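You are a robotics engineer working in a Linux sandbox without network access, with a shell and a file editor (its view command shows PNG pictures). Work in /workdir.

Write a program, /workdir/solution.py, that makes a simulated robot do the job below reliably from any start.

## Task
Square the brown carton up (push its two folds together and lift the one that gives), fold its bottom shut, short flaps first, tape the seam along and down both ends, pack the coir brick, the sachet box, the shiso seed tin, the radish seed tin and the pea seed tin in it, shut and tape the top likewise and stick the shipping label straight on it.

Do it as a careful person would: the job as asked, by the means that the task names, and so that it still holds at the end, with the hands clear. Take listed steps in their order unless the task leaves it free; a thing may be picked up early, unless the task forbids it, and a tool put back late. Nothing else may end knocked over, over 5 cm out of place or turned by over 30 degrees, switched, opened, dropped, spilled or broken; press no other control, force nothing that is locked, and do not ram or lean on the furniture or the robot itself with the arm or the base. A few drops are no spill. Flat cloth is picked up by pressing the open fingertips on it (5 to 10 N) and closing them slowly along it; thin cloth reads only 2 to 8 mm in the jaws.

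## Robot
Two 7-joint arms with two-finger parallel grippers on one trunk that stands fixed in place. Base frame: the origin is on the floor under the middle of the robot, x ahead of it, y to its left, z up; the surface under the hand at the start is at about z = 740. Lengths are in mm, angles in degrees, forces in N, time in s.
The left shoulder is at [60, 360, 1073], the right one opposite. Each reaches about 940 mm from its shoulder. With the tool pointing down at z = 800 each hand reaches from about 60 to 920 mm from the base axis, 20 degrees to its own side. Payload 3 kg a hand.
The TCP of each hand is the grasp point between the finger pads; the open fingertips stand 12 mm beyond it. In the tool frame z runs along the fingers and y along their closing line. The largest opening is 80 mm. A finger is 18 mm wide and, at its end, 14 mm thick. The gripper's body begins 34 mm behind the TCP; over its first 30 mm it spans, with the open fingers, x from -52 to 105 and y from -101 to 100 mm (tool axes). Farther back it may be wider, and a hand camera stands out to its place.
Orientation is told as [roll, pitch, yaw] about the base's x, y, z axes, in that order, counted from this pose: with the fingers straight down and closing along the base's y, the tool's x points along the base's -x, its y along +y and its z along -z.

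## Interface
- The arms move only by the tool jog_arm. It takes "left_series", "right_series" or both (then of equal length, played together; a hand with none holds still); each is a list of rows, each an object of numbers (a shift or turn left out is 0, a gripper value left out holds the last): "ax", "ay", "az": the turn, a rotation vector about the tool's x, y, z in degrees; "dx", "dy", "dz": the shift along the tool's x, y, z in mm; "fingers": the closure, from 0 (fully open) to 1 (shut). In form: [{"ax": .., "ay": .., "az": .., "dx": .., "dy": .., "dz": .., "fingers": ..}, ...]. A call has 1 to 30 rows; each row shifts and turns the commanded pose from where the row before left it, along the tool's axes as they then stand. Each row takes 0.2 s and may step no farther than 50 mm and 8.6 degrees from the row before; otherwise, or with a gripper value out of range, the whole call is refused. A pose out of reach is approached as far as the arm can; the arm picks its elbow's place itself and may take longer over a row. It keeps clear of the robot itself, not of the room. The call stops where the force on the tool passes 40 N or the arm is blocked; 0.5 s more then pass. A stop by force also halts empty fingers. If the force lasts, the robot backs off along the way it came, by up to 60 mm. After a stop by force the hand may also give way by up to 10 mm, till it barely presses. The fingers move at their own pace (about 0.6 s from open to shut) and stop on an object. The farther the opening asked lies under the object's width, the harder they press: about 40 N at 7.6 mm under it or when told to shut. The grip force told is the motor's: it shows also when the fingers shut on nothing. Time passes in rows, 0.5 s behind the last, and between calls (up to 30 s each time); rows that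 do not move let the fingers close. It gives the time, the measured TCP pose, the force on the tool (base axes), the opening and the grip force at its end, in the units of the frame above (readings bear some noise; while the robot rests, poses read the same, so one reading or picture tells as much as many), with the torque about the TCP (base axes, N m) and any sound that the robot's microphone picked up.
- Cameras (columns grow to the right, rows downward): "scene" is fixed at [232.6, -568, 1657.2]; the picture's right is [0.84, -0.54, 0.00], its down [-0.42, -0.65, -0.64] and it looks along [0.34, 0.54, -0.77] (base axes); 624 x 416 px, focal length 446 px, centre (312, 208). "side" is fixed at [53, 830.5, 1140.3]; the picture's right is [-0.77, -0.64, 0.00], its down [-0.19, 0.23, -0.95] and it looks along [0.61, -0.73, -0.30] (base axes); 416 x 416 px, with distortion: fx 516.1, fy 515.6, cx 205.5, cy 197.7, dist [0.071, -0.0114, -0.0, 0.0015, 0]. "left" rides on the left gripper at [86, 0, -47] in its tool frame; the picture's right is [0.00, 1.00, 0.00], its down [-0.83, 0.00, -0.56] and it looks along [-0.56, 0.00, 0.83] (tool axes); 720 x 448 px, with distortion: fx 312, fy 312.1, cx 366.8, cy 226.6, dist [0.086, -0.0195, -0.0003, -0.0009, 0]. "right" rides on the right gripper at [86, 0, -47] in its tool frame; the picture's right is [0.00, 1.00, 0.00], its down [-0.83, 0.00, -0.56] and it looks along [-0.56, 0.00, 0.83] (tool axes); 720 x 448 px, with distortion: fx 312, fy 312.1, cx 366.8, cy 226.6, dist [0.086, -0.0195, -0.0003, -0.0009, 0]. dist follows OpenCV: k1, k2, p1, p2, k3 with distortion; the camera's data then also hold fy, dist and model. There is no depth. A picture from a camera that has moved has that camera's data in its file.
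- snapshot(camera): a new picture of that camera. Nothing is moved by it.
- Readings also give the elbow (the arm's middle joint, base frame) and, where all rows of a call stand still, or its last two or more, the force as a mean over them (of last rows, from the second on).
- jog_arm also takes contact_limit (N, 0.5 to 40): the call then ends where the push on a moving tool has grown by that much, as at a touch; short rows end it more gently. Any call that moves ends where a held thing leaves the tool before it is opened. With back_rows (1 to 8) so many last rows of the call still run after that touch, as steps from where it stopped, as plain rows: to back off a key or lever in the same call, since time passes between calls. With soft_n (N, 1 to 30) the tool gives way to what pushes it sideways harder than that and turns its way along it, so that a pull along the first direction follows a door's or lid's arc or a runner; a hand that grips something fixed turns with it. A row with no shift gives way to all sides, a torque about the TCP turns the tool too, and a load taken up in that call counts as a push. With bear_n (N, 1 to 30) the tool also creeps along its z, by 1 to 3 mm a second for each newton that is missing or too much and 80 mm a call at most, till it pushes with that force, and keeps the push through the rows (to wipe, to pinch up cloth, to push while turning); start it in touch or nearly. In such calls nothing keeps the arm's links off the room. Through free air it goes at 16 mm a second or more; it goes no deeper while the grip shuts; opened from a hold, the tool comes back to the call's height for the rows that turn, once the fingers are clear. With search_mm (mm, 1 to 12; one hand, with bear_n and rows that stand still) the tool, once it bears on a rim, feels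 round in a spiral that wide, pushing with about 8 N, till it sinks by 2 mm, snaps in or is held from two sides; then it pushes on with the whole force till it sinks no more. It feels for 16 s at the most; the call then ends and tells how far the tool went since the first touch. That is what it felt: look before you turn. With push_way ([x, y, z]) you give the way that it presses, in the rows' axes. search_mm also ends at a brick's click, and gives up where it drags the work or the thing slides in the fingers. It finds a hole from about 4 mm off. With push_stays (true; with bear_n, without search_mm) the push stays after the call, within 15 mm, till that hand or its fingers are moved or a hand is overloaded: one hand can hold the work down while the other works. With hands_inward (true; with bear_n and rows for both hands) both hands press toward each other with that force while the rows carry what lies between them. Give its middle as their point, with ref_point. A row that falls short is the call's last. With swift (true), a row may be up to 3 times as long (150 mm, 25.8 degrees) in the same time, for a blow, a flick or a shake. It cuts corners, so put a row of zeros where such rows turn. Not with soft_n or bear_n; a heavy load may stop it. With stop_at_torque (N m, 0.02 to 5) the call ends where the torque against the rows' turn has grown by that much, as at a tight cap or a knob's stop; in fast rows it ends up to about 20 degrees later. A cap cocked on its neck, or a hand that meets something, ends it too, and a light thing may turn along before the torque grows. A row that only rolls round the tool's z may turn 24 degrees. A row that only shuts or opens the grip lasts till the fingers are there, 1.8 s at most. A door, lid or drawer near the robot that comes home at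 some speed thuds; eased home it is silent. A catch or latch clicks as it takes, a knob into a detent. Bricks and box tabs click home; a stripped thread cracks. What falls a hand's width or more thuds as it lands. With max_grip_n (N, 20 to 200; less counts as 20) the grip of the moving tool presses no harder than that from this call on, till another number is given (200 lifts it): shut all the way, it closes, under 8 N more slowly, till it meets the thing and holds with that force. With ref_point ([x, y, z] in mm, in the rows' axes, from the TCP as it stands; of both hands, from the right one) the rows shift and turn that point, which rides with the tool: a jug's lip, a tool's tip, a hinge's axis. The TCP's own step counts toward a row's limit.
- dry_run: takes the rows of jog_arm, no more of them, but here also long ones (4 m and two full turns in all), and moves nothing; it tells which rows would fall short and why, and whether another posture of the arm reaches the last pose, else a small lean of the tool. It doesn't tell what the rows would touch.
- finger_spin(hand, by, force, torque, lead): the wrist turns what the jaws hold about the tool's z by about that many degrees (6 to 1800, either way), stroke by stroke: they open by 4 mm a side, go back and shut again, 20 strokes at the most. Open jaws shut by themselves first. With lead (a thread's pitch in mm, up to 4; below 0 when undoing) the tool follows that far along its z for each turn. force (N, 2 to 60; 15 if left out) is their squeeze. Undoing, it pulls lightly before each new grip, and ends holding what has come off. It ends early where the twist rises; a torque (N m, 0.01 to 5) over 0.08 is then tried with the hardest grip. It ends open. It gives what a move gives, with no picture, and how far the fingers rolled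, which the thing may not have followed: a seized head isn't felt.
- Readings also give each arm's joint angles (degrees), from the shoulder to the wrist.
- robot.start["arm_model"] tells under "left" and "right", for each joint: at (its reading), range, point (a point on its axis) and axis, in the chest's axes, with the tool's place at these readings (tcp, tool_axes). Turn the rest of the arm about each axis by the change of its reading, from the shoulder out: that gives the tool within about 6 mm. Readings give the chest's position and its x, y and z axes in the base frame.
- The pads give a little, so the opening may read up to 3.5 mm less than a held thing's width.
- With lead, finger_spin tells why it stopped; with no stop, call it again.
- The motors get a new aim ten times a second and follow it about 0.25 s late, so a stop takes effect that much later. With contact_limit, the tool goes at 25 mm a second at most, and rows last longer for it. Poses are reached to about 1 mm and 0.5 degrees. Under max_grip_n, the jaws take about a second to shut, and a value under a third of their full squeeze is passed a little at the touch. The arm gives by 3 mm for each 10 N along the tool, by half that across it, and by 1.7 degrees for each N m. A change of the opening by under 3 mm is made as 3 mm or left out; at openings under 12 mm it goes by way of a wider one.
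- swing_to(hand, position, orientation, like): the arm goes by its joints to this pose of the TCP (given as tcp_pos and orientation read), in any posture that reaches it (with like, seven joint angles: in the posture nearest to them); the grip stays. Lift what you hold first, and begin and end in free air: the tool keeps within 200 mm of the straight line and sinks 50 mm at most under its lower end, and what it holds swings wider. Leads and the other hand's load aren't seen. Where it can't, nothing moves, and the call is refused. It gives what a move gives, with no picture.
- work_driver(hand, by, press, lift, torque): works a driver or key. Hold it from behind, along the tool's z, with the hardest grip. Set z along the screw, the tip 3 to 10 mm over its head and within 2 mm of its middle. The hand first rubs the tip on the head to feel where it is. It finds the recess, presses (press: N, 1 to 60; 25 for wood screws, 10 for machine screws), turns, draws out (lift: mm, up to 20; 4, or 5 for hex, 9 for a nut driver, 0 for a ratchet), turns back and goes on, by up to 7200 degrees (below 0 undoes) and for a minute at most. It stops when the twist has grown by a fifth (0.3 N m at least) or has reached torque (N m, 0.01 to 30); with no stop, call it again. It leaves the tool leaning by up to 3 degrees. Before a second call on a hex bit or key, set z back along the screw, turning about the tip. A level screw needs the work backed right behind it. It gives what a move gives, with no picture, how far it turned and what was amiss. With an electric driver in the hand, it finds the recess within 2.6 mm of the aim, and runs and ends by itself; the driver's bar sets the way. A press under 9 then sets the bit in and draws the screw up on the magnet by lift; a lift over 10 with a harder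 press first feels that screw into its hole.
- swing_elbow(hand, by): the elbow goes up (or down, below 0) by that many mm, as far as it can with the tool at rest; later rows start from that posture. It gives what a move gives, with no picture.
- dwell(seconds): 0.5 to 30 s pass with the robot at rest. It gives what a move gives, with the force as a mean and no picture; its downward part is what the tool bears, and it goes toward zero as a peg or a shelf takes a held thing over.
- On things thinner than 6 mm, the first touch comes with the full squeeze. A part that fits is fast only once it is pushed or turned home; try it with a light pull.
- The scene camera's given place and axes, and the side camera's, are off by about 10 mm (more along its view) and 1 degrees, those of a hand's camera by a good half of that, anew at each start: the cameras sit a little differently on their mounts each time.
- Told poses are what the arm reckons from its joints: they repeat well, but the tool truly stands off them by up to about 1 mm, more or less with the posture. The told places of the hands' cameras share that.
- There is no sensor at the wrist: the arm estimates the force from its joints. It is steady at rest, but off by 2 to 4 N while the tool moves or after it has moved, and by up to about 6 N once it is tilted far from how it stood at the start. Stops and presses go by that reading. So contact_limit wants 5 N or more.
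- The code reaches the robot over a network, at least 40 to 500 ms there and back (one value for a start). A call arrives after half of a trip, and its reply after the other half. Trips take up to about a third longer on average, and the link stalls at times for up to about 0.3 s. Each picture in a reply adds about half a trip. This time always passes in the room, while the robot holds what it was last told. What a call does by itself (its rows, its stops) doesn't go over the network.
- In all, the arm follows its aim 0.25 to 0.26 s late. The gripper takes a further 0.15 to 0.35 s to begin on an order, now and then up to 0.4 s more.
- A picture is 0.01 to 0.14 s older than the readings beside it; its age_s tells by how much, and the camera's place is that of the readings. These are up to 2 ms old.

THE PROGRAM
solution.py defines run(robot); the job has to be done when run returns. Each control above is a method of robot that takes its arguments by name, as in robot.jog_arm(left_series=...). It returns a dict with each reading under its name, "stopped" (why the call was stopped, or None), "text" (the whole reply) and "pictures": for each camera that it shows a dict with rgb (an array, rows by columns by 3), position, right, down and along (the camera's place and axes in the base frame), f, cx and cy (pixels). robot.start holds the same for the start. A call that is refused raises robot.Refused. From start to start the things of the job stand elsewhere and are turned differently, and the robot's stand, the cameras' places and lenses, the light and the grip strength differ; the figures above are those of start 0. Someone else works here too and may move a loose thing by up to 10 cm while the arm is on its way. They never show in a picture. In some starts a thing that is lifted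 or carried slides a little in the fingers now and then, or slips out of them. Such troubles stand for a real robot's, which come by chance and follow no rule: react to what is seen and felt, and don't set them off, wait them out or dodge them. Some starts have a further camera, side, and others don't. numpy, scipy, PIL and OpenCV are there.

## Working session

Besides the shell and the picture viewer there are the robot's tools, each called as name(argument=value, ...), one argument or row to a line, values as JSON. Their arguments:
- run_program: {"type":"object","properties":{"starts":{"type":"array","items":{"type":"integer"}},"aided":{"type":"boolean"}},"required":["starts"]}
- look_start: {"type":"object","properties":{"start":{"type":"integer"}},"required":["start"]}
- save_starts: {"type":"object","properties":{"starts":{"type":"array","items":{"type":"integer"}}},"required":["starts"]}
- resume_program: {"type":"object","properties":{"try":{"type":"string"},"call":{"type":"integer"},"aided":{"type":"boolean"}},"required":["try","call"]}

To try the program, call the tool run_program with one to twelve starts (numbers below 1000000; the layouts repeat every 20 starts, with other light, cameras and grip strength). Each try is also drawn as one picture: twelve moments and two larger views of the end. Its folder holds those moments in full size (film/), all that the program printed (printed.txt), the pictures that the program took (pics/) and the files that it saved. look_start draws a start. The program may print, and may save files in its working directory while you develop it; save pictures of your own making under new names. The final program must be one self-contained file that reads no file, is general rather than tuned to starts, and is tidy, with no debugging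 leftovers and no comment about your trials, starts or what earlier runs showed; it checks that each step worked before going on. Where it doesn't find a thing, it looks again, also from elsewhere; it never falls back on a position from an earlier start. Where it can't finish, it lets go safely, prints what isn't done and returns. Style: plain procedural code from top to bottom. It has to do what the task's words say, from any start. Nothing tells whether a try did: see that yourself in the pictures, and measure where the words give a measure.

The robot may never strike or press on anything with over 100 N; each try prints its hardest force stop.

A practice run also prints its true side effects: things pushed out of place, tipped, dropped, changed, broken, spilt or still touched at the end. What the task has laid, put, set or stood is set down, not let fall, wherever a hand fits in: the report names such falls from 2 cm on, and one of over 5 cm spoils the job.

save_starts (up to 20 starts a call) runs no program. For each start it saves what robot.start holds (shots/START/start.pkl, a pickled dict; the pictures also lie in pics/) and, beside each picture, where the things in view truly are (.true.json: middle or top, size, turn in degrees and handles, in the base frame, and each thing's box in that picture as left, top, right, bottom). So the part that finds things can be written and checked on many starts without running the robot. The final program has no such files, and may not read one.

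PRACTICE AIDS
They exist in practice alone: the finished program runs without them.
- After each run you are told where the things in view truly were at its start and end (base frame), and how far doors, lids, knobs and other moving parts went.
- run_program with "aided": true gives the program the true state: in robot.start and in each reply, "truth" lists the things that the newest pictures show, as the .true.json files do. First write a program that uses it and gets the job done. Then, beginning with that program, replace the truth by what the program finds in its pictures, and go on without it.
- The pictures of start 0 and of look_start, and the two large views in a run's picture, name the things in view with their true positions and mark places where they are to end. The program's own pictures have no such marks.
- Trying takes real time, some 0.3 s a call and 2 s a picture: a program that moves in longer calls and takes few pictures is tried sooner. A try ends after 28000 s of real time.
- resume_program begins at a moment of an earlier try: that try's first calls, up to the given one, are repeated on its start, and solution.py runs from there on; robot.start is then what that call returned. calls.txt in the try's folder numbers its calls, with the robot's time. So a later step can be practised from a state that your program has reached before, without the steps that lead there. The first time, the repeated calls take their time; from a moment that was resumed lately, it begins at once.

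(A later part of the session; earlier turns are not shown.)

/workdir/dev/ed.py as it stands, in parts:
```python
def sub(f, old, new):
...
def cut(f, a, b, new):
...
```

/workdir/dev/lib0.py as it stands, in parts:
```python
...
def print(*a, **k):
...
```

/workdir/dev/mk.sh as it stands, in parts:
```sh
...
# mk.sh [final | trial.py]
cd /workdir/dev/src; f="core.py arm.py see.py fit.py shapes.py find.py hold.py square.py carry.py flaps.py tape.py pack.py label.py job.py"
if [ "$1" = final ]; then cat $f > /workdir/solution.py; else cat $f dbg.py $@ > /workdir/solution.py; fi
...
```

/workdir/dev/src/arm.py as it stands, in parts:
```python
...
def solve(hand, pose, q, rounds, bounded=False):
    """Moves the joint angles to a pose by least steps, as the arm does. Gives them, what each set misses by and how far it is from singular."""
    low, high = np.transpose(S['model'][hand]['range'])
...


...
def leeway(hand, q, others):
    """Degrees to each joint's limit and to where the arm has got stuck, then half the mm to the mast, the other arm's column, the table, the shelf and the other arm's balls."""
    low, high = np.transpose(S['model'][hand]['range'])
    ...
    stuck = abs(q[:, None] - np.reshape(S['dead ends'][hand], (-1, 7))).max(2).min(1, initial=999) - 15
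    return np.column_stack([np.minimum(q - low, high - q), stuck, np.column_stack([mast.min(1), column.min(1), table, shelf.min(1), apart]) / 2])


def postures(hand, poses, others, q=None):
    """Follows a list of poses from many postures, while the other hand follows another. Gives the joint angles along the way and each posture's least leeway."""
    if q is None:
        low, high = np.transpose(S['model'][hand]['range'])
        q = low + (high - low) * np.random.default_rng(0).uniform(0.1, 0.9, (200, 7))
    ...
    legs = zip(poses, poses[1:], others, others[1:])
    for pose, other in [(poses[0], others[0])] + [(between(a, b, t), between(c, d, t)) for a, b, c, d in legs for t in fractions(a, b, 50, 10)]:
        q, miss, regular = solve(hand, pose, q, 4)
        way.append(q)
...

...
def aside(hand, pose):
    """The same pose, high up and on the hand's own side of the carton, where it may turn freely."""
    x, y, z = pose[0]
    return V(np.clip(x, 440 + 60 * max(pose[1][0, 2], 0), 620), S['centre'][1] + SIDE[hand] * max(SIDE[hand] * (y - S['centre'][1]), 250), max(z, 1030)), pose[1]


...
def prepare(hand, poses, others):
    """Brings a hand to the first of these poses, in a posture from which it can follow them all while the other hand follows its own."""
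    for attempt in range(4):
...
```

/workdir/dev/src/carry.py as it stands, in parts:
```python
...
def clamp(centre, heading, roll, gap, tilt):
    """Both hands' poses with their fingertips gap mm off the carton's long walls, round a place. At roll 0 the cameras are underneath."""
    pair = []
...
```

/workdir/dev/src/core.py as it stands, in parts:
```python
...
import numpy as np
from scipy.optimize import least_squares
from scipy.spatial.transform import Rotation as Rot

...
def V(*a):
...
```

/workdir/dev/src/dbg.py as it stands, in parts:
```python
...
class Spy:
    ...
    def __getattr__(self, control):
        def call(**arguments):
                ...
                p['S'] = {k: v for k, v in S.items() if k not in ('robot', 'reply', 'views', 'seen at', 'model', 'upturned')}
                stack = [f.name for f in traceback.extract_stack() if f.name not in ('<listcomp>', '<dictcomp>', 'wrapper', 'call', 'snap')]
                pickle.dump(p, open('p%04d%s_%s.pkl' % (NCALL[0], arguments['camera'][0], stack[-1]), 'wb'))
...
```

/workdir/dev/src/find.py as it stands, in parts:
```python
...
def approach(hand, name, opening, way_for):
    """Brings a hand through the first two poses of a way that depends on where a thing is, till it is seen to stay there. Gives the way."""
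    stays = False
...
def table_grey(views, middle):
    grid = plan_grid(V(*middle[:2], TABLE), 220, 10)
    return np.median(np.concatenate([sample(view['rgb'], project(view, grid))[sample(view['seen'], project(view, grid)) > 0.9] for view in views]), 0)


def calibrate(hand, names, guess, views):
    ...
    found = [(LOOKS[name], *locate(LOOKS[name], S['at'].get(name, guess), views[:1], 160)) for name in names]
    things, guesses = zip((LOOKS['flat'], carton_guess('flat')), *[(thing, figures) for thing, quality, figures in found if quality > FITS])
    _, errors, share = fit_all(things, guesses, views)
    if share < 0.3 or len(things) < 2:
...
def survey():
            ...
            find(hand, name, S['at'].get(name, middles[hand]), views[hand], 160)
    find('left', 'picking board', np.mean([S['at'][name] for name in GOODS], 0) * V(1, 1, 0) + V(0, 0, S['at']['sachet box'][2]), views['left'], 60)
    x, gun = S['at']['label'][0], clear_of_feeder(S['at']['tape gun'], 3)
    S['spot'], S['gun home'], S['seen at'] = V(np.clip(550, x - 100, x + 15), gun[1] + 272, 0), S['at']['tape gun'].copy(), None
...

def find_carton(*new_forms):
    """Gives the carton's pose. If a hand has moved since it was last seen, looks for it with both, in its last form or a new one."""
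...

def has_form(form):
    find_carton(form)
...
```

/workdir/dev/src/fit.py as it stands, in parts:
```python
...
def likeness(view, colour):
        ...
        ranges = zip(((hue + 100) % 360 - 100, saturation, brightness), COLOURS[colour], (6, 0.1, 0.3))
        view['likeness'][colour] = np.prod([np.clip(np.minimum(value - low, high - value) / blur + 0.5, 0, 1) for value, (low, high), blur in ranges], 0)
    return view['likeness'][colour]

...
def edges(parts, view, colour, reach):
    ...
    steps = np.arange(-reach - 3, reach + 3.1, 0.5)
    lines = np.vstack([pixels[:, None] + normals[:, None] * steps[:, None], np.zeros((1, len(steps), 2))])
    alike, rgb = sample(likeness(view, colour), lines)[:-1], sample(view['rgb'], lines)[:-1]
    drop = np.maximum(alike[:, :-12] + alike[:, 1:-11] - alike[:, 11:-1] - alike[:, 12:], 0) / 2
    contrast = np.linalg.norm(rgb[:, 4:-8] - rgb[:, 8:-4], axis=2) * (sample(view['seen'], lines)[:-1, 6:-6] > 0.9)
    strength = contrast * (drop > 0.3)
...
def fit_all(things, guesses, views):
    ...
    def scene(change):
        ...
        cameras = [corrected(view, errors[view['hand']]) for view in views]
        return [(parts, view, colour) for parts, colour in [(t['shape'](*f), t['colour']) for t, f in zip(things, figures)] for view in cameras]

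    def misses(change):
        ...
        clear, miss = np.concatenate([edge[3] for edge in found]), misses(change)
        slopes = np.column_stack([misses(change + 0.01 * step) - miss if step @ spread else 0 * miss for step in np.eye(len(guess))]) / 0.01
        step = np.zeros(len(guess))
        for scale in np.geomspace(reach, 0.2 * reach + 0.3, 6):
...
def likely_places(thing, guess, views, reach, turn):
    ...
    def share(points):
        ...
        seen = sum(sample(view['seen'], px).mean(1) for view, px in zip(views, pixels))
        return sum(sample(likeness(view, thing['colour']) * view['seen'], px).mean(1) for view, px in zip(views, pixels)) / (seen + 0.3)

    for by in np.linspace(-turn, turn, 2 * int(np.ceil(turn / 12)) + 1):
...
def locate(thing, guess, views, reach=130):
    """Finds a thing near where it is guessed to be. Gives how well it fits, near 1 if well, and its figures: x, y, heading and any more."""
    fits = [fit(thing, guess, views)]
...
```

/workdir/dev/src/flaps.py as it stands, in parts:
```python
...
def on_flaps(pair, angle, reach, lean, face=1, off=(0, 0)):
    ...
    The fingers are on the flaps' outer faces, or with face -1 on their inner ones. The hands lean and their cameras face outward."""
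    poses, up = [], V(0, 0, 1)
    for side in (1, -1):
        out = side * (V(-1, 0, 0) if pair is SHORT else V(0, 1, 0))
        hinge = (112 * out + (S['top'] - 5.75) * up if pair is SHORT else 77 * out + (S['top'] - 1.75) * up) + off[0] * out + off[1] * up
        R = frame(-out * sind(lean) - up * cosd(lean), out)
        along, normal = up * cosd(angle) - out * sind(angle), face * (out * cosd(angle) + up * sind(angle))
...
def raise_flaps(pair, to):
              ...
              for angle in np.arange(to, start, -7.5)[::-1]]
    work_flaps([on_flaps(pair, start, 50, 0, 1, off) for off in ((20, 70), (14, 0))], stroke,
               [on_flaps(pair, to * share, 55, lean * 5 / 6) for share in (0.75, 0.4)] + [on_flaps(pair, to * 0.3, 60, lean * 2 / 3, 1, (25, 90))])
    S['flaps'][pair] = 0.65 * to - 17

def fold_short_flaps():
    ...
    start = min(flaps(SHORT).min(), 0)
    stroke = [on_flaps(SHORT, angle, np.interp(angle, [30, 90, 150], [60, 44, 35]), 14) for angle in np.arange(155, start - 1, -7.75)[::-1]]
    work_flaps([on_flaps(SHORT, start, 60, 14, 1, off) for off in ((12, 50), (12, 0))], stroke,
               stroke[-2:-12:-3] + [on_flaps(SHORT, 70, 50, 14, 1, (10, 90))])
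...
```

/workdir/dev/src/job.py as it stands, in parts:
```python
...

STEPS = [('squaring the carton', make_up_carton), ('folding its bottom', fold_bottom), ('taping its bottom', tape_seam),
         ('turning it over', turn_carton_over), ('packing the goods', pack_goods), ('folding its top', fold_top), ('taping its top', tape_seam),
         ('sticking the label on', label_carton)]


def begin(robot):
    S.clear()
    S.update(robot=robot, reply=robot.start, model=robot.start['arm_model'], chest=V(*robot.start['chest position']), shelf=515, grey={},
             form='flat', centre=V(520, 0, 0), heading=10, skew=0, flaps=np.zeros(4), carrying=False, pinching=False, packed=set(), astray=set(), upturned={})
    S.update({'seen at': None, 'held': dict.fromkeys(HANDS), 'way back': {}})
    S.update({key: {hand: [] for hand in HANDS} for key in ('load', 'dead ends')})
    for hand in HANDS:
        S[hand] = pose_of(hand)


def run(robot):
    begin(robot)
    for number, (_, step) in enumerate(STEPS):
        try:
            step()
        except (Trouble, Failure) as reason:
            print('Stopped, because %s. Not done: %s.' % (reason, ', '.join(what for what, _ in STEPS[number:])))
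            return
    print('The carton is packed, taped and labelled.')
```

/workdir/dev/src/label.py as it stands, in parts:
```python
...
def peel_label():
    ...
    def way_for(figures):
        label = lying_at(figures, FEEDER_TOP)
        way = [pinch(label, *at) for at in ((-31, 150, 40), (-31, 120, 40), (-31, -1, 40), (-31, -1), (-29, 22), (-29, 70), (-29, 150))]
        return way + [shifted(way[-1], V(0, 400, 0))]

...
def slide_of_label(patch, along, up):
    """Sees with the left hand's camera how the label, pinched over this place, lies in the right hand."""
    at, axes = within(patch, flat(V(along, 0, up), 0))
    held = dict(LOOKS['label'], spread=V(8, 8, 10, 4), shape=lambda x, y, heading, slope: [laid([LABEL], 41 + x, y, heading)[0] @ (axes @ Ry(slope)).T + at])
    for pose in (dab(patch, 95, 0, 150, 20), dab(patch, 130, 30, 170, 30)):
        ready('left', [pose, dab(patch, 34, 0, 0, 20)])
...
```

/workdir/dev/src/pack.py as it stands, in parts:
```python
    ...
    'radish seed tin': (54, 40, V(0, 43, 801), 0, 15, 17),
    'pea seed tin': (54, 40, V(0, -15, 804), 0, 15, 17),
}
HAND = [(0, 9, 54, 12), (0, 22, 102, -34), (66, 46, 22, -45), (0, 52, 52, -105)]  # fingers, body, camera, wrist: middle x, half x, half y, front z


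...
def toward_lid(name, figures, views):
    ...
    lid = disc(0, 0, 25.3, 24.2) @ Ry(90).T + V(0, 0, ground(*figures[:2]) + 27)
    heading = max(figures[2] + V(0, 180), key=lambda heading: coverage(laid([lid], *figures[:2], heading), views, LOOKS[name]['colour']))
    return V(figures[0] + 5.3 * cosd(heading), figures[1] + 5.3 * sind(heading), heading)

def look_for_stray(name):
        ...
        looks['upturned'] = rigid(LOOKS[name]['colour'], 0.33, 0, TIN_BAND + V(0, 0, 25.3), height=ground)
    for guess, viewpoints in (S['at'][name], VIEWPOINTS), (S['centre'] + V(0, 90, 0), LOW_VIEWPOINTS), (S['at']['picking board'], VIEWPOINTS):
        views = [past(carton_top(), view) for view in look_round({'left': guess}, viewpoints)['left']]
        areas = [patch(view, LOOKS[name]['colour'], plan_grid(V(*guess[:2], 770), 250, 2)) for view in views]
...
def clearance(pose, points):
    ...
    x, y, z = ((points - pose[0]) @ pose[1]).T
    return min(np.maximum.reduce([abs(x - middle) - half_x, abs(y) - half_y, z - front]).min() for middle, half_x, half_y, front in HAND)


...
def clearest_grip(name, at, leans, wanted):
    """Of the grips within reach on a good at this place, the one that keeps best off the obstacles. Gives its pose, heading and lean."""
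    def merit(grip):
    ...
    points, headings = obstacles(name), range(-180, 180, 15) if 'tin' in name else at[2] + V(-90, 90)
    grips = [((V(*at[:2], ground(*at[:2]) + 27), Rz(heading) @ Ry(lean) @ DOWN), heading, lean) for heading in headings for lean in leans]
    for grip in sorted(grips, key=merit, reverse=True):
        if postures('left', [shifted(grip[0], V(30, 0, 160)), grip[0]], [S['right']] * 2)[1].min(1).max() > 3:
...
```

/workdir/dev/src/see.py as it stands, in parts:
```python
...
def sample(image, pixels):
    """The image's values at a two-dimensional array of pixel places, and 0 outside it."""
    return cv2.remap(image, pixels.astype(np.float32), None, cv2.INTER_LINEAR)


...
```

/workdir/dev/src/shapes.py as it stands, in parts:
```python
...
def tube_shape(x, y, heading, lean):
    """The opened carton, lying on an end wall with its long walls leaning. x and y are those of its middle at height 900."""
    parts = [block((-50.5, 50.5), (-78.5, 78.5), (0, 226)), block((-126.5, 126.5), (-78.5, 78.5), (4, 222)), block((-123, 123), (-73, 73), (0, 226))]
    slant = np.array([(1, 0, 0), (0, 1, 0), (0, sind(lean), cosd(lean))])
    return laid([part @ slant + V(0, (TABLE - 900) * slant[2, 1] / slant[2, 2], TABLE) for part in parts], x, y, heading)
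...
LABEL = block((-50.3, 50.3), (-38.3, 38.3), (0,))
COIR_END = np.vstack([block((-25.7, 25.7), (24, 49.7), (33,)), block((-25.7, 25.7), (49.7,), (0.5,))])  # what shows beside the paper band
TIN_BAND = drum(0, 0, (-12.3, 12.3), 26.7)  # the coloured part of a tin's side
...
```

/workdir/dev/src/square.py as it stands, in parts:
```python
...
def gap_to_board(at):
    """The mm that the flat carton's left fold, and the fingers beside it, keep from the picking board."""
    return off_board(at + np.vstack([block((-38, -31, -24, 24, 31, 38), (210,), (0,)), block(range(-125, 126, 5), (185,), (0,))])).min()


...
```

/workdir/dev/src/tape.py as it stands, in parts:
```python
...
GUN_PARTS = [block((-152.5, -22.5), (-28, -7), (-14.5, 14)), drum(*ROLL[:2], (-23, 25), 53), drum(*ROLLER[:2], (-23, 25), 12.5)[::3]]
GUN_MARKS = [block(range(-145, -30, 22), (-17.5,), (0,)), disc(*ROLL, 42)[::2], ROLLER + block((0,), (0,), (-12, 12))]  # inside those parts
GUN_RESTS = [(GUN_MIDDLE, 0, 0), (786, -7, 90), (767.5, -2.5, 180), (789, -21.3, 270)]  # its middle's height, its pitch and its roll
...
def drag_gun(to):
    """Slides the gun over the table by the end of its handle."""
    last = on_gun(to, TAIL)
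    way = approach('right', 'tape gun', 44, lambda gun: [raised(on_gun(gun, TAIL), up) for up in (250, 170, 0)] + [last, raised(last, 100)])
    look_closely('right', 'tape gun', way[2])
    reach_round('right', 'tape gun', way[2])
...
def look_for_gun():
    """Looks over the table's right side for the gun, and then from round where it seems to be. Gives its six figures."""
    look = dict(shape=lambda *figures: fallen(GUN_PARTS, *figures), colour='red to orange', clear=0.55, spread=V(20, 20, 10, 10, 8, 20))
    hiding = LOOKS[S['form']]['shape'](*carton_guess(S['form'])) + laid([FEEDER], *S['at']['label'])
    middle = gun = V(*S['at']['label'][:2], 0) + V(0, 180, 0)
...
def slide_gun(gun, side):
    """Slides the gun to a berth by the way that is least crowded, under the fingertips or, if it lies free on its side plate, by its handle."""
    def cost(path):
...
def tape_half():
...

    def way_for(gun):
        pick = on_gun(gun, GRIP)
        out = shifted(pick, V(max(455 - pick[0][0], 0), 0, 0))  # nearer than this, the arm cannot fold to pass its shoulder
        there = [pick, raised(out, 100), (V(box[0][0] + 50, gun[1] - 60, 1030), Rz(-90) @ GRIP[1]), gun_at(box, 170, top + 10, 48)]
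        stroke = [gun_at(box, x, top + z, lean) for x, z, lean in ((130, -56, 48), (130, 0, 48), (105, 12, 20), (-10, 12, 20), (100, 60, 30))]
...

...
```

```bash
cd /workdir/dev; cp -r src src_v2; python3 - <<'E'
from ed import *
sub('core.py', "from scipy.optimize import least_squares\n", "")
sub('see.py', '''    return cv2.remap(image, pixels.astype(np.float32), None, cv2.INTER_LINEAR)
''', '''    if not pixels.size:
        return np.zeros(pixels.shape[:2] + image.shape[2:])
    return cv2.remap(image, pixels.astype(np.float32), None, cv2.INTER_LINEAR)
''')
sub('fit.py', '''    lines = np.vstack([pixels[:, None] + normals[:, None] * steps[:, None], np.zeros((1, len(steps), 2))])
    alike, rgb = sample(likeness(view, colour), lines)[:-1], sample(view['rgb'], lines)[:-1]
''', '''    lines = pixels[:, None] + normals[:, None] * steps[:, None]
    alike, rgb = sample(likeness(view, colour), lines), sample(view['rgb'], lines)
''')
sub('fit.py', "lines)[:-1, 6:-6] > 0.9)", "lines)[:, 6:-6] > 0.9)")
# arm
sub('arm.py', '''"""Moves the joint angles to a pose by least steps, as the arm does. Gives them, what each set misses by and how far it is from singular."""''',
 '''"""Moves sets of joint angles to a pose by least steps. Gives them, what each misses by and how far it is from singular."""''')
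sub('arm.py', '''"""Degrees to each joint's limit and to where the arm has got stuck, then half the mm to the mast, the other arm's column, the table, the shelf and the other arm's balls."""''',
 '''"""Degrees to each joint's limit and to where the arm has got stuck, then half the mm to what is fixed and to the other arm."""''')
sub('arm.py', '''    return np.column_stack([np.minimum(q - low, high - q), stuck, np.column_stack([mast.min(1), column.min(1), table, shelf.min(1), apart]) / 2])
''', '''    gaps = np.column_stack([mast.min(1), column.min(1), table, shelf.min(1), apart])
    return np.column_stack([np.minimum(q - low, high - q), stuck, gaps / 2])
''')
sub('arm.py', '''"""Follows a list of poses from many postures, while the other hand follows another. Gives the joint angles along the way and each posture's least leeway."""''',
 '''"""Follows a list of poses from many postures, while the other hand follows another.

    Gives the joint angles along the way and each posture's least leeway."""''')
sub('arm.py', '''    for pose, other in [(poses[0], others[0])] + [(between(a, b, t), between(c, d, t)) for a, b, c, d in legs for t in fractions(a, b, 50, 10)]:
''', '''    steps = [(between(a, b, t), between(c, d, t)) for a, b, c, d in legs for t in fractions(a, b, 50, 10)]
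    for pose, other in [(poses[0], others[0])] + steps:
''')
sub('arm.py', '''    x, y, z = pose[0]
    return V(np.clip(x, 440 + 60 * max(pose[1][0, 2], 0), 620), S['centre'][1] + SIDE[hand] * max(SIDE[hand] * (y - S['centre'][1]), 250), max(z, 1030)), pose[1]
''', '''    (x, y, z), R = pose
    outward = max(SIDE[hand] * (y - S['centre'][1]), 250)
    return V(np.clip(x, 440 + 60 * max(R[0, 2], 0), 620), S['centre'][1] + SIDE[hand] * outward, max(z, 1030)), R
''')
sub('arm.py', "Brings a hand to the first of these poses, in a posture from which it can follow them all while the other hand follows its own.", "Brings a hand to the first of these poses, in a posture that can follow them all while the other hand follows its own.")
# fit
sub('fit.py', '''        view['likeness'][colour] = np.prod([np.clip(np.minimum(value - low, high - value) / blur + 0.5, 0, 1) for value, (low, high), blur in ranges], 0)
''', '''        inside = [np.minimum(value - low, high - value) / blur + 0.5 for value, (low, high), blur in ranges]
        view['likeness'][colour] = np.clip(inside, 0, 1).prod(0)
''')
sub('fit.py', '''        return [(parts, view, colour) for parts, colour in [(t['shape'](*f), t['colour']) for t, f in zip(things, figures)] for view in cameras]
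''', '''        shapes = [thing['shape'](*own) for thing, own in zip(things, figures)]
        return [(parts, view, thing['colour']) for parts, thing in zip(shapes, things) for view in cameras]
''')
sub('fit.py', '''        slopes = np.column_stack([misses(change + 0.01 * step) - miss if step @ spread else 0 * miss for step in np.eye(len(guess))]) / 0.01
''', '''        nudged = [misses(change + 0.01 * axis) if axis @ spread else miss for axis in np.eye(len(guess))]
        slopes = np.transpose(np.array(nudged) - miss) / 0.01
''')
sub('fit.py', '''        return sum(sample(likeness(view, thing['colour']) * view['seen'], px).mean(1) for view, px in zip(views, pixels)) / (seen + 0.3)
''', '''        alike = sum(sample(likeness(view, thing['colour']) * view['seen'], px).mean(1) for view, px in zip(views, pixels))
        return alike / (seen + 0.3)
''')
sub('fit.py', "Finds a thing near where it is guessed to be. Gives how well it fits, near 1 if well, and its figures: x, y, heading and any more.", "Finds a thing near a guess. Gives how well it fits, near 1 if well, and its figures: x, y, heading and any more.")
# shapes
sub('shapes.py', '''(4, 222)), block((-123''', '''(4, 222)),
             block((-123''')
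sub('shapes.py', '''COIR_END = np.vstack([block((-25.7, 25.7), (24, 49.7), (33,)), block((-25.7, 25.7), (49.7,), (0.5,))])  # what shows beside the paper band''',
 '''COIR_END = np.vstack([block((-25.7, 25.7), (24, 49.7), (33,)), block((-25.7, 25.7), (49.7,), (0.5,))])  # beside the paper band''')
# find
sub('find.py', "Brings a hand through the first two poses of a way that depends on where a thing is, till it is seen to stay there. Gives the way.", "Takes a hand through the first two poses of the way to a thing, till that is seen to stay in place. Gives the way.")
sub('find.py', '''    return np.median(np.concatenate([sample(view['rgb'], project(view, grid))[sample(view['seen'], project(view, grid)) > 0.9] for view in views]), 0)
''', '''    colours = [sample(view['rgb'], project(view, grid))[sample(view['seen'], project(view, grid)) > 0.9] for view in views]
    return np.median(np.concatenate(colours), 0)
''')
sub('find.py', '''    things, guesses = zip((LOOKS['flat'], carton_guess('flat')), *[(thing, figures) for thing, quality, figures in found if quality > FITS])
''', '''    clear = [(thing, figures) for thing, quality, figures in found if quality > FITS]
    things, guesses = zip((LOOKS['flat'], carton_guess('flat')), *clear)
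''')
sub('find.py', '''    find('left', 'picking board', np.mean([S['at'][name] for name in GOODS], 0) * V(1, 1, 0) + V(0, 0, S['at']['sachet box'][2]), views['left'], 60)
''', '''    under_goods = V(*np.mean([S['at'][name][:2] for name in GOODS], 0), S['at']['sachet box'][2])
    find('left', 'picking board', under_goods, views['left'], 60)
''')
cut('find.py', 'def find_carton(*new_forms):', 'def has_form(', '''def look_at_carton(forms, shift, reach, turn):
    """Looks down on the carton from both sides, and notes how it stands if it fits one of these forms."""
    ready_both([[(S['centre'] + V(shift, 230 * side, 1075), Rx(-20 * side) @ Rz(-90 * side) @ DOWN) for side in (1, -1)]])
    set_opening(['left'] if S['pinching'] else HANDS, 80)
    S['views'] = [snap(hand) for hand in HANDS]
    quality, figures, form = max((locate_carton(form, S['views'], reach, turn) for form in forms), key=lambda found: found[0])
    if quality > FITS:
        x, y, heading, skew, *angles = np.pad(figures, (0, 8 - len(figures)))
        S.update(centre=V(x, y, 0), heading=nearest(heading, -5, 180), skew=skew, flaps=np.minimum(angles, 90))
        S['form'], S['top'], S['seen at'] = form, TOPS.get(form), S['reply']


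def find_carton(*new_forms):
    """Gives the carton's pose. If a hand has moved since it was last seen, looks for it, in its last form or a new one."""
    for scope in ((-20, 130, 36), (-80, 250, 90), (30, 250, 90)):
        if S['seen at'] is not S['reply']:
            look_at_carton({S['form'], *new_forms}, *scope)
    if S['seen at'] is not S['reply']:
        raise Trouble('the carton is not to be seen')
    return flat(S['centre'], S['heading'])


''')
# square, carry, flaps
sub('square.py', '''    return off_board(at + np.vstack([block((-38, -31, -24, 24, 31, 38), (210,), (0,)), block(range(-125, 126, 5), (185,), (0,))])).min()
''', '''    fold, fingers = block(range(-125, 126, 5), (185,), (0,)), block((-38, -31, -24, 24, 31, 38), (210,), (0,))
    return off_board(at + np.vstack([fold, fingers])).min()
''')
sub('carry.py', "Both hands' poses with their fingertips gap mm off the carton's long walls, round a place. At roll 0 the cameras are underneath.", "Both hands' poses round a place, their fingertips gap mm off the long walls. At roll 0 the cameras are underneath.")
sub('flaps.py', '''        hinge = (112 * out + (S['top'] - 5.75) * up if pair is SHORT else 77 * out + (S['top'] - 1.75) * up) + off[0] * out + off[1] * up
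''', '''        hinge = (half + off[0]) * out + (S['top'] - drop + off[1]) * up
''')
sub('flaps.py', '''    poses, up = [], V(0, 0, 1)
''', '''    poses, up = [], V(0, 0, 1)
    half, drop = (112, 5.75) if pair is SHORT else (77, 1.75)
''')
sub('flaps.py', '''    work_flaps([on_flaps(pair, start, 50, 0, 1, off) for off in ((20, 70), (14, 0))], stroke,
               [on_flaps(pair, to * share, 55, lean * 5 / 6) for share in (0.75, 0.4)] + [on_flaps(pair, to * 0.3, 60, lean * 2 / 3, 1, (25, 90))])
''', '''    easing = [on_flaps(pair, to * share, 55, lean * 5 / 6) for share in (0.75, 0.4)]
    work_flaps([on_flaps(pair, start, 50, 0, 1, off) for off in ((20, 70), (14, 0))], stroke,
               easing + [on_flaps(pair, to * 0.3, 60, lean * 2 / 3, 1, (25, 90))])
''')
sub('flaps.py', '''14) for angle in np.arange(155''', '''14)
              for angle in np.arange(155''')
# tape
sub('tape.py', '''GUN_MARKS = [block(range(-145, -30, 22), (-17.5,), (0,)), disc(*ROLL, 42)[::2], ROLLER + block((0,), (0,), (-12, 12))]  # inside those parts''',
 '''GUN_MARKS = [block(range(-145, -30, 22), (-17.5,), (0,)), disc(*ROLL, 42)[::2], ROLLER + block((0,), (0,), (-12, 12))]  # within them''')
sub('tape.py', '''    last = on_gun(to, TAIL)
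    way = approach('right', 'tape gun', 44, lambda gun: [raised(on_gun(gun, TAIL), up) for up in (250, 170, 0)] + [last, raised(last, 100)])
''', '''    def way_for(gun):
        return [raised(on_gun(gun, TAIL), up) for up in (250, 170, 0)] + [last, raised(last, 100)]

    last = on_gun(to, TAIL)
    way = approach('right', 'tape gun', 44, way_for)
''')
sub('tape.py', '''colour='red to orange', clear=0.55, spread=V(20, 20, 10, 10, 8, 20))''', '''colour='red to orange', clear=0.55,
                spread=V(20, 20, 10, 10, 8, 20))''')
sub('tape.py', "Slides the gun to a berth by the way that is least crowded, under the fingertips or, if it lies free on its side plate, by its handle.", "Slides the gun to a berth by the least crowded way: by its handle if it lies free on its plate, else under the fingertips.")
sub('tape.py', '''        stroke = [gun_at(box, x, top + z, lean) for x, z, lean in ((130, -56, 48), (130, 0, 48), (105, 12, 20), (-10, 12, 20), (100, 60, 30))]
''', '''        stroke = [gun_at(box, x, top + z, lean)
                  for x, z, lean in ((130, -56, 48), (130, 0, 48), (105, 12, 20), (-10, 12, 20), (100, 60, 30))]
''')
# pack
sub('pack.py', '''HAND = [(0, 9, 54, 12), (0, 22, 102, -34), (66, 46, 22, -45), (0, 52, 52, -105)]  # fingers, body, camera, wrist: middle x, half x, half y, front z
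''', '''# The fingers, the gripper's body, its camera and the wrist, in the tool's axes: middle x, half x, half y and front z.
HAND = [(0, 9, 54, 12), (0, 22, 102, -34), (66, 46, 22, -45), (0, 52, 52, -105)]
''')
sub('pack.py', '''    heading = max(figures[2] + V(0, 180), key=lambda heading: coverage(laid([lid], *figures[:2], heading), views, LOOKS[name]['colour']))
''', '''    heading = max(figures[2] + V(0, 180), key=lambda to: coverage(laid([lid], *figures[:2], to), views, LOOKS[name]['colour']))
''')
sub('pack.py', '''    for guess, viewpoints in (S['at'][name], VIEWPOINTS), (S['centre'] + V(0, 90, 0), LOW_VIEWPOINTS), (S['at']['picking board'], VIEWPOINTS):
''', '''    searches = (S['at'][name], VIEWPOINTS), (S['centre'] + V(0, 90, 0), LOW_VIEWPOINTS), (S['at']['picking board'], VIEWPOINTS)
    for guess, viewpoints in searches:
''')
sub('pack.py', '''    return min(np.maximum.reduce([abs(x - middle) - half_x, abs(y) - half_y, z - front]).min() for middle, half_x, half_y, front in HAND)
''', '''    return min(np.max([abs(x - middle) - half_x, abs(y) - half_y, z - front], 0).min() for middle, half_x, half_y, front in HAND)
''')
sub('pack.py', "Of the grips within reach on a good at this place, the one that keeps best off the obstacles. Gives its pose, heading and lean.", "The grip within reach on a good at this place that keeps best off the obstacles. Gives its pose, heading and lean.")
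sub('pack.py', '''    grips = [((V(*at[:2], ground(*at[:2]) + 27), Rz(heading) @ Ry(lean) @ DOWN), heading, lean) for heading in headings for lean in leans]
''', '''    middle = V(*at[:2], ground(*at[:2]) + 27)
    grips = [((middle, Rz(heading) @ Ry(lean) @ DOWN), heading, lean) for heading in headings for lean in leans]
''')
# label
sub('label.py', '''        way = [pinch(label, *at) for at in ((-31, 150, 40), (-31, 120, 40), (-31, -1, 40), (-31, -1), (-29, 22), (-29, 70), (-29, 150))]
''', '''        way = [pinch(label, -31, up, 40) for up in (150, 120, -1)] + [pinch(label, -31, -1)]
        way += [pinch(label, -29, up) for up in (22, 70, 150)]
''')
sub('label.py', '''    at, axes = within(patch, flat(V(along, 0, up), 0))
    held = dict(LOOKS['label'], spread=V(8, 8, 10, 4), shape=lambda x, y, heading, slope: [laid([LABEL], 41 + x, y, heading)[0] @ (axes @ Ry(slope)).T + at])
''', '''    def shape(x, y, heading, slope):
        return [laid([LABEL], 41 + x, y, heading)[0] @ (axes @ Ry(slope)).T + at]

    at, axes = within(patch, flat(V(along, 0, up), 0))
    held = dict(LOOKS['label'], spread=V(8, 8, 10, 4), shape=shape)
''')
# job
cut('job.py', 'STEPS = [', None, '''STEPS = [
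    ('squaring the carton', make_up_carton),
    ('folding its bottom', fold_bottom),
    ('taping its bottom', tape_seam),
    ('turning it over', turn_carton_over),
    ('packing the goods', pack_goods),
    ('folding its top', fold_top),
    ('taping its top', tape_seam),
    ('sticking the label on', label_carton),
]


def begin(robot):
    """Sets up the state, with a first guess at the carton in the middle of the table."""
    S.clear()
    S.update(robot=robot, reply=robot.start, model=robot.start['arm_model'], chest=V(*robot.start['chest position']), shelf=515)
    S.update(form='flat', centre=V(520, 0, 0), heading=10, skew=0, flaps=np.zeros(4))
    S.update(carrying=False, pinching=False, packed=set(), astray=set(), upturned={})
    S.update({'seen at': None, 'held': dict.fromkeys(HANDS), 'way back': {}})
    S.update({key: {hand: [] for hand in HANDS} for key in ('load', 'dead ends')})
    for hand in HANDS:
        S[hand] = pose_of(hand)


def run(robot):
    begin(robot)
    for number, (_, step) in enumerate(STEPS):
        try:
            step()
        except (Trouble, Failure) as reason:
            let_go()
            print('Stopped, because %s. Not done: %s.' % (reason, ', '.join(what for what, _ in STEPS[number:])))
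            return
    print('The carton is packed, taped and labelled.')
''')
sub('dbg.py', "'call', 'snap')]", "'call', 'snap', 'look_at_carton')]")
E
./mk.sh final; python3 lint.py; cat > /tmp/deg.py <<'E'
import sys; sys.path.insert(0,'/workdir/dev')
exec(open('/workdir/dev/vh.py').read())
import inspect
print([l for l in open('/workdir/dev/vh.py').read().split('\n') if l.startswith('def get')])
E
python3 /tmp/deg.py; sed -n '/^def get/,$p' vh.py
```

```text
ok
unused global run
{'dead ends': 2, 'chest': 1, 'bottom up': 1, 'upright': 2, 'flat': 1, 'label': 1}
undefined set()
1883 lines; longest 135 ; over 140: 0
['def get(path):']
def get(path):
    """A picture saved by the spy, with the state that the program then had."""
    p = pickle.load(open(path, 'rb')); S.update(p['S']); S['reply'] = p['reply']; hand = {'l': 'left', 'r': 'right'}[os.path.basename(path)[5]]
    v = corrected(develop(hand, p), S["camera error"].get(hand, np.zeros(6))); v["all"] = p["all"]; v["truth"] = p["truth"]; return v
```

```bash
cd /workdir/dev; cat > /tmp/deg.py <<'E'
exec(open('/workdir/dev/vh.py').read())
f = sorted(glob.glob('/workdir/runs/134_start406/p*l_find_carton.pkl'))[-1]
v = get(f); w = get(f.replace(os.path.basename(f)[:6], 'p%04dr' % (int(os.path.basename(f)[1:5]) + 1)))
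print(locate_carton('upright', [v, w], 130, 36))
for g in (V(3000, 3000, 0), V(-500, 0, 0), V(500, 3000, 0), V(2000, -9000, 0)):
    for name in ('pea seed tin', 'tape gun', 'flat'):
        print(name, locate(LOOKS[name], g, [v], 60))
E
python3 /tmp/deg.py
```

```text
(np.float64(0.8183183183183184), array([546.4,  43.9,  29.7,  -0.8,  86.9,  86.6,  83. ,  92.2]), 'upright')
pea seed tin (np.float64(0.0), array([3000., 3000.,    0.]))
tape gun (np.float64(0.0), array([3000., 3000.,    0.]))
flat (np.float64(0.0), array([3000., 3000.,    0.]))
pea seed tin (np.float64(0.0), array([-500.,    0.,    0.]))
tape gun (np.float64(0.0), array([-500.,    0.,    0.]))
flat (np.float64(0.0), array([-500.,    0.,    0.]))
pea seed tin (np.float64(0.0), array([ 500., 3000.,    0.]))
tape gun (np.float64(0.0), array([ 500., 3000.,    0.]))
flat (np.float64(0.0), array([ 500., 3000.,    0.]))
pea seed tin (np.float64(0.0), array([ 2000., -9000.,     0.]))
tape gun (np.float64(0.0), array([ 2000., -9000.,     0.]))
flat (np.float64(0.0), array([ 2000., -9000.,     0.]))
```

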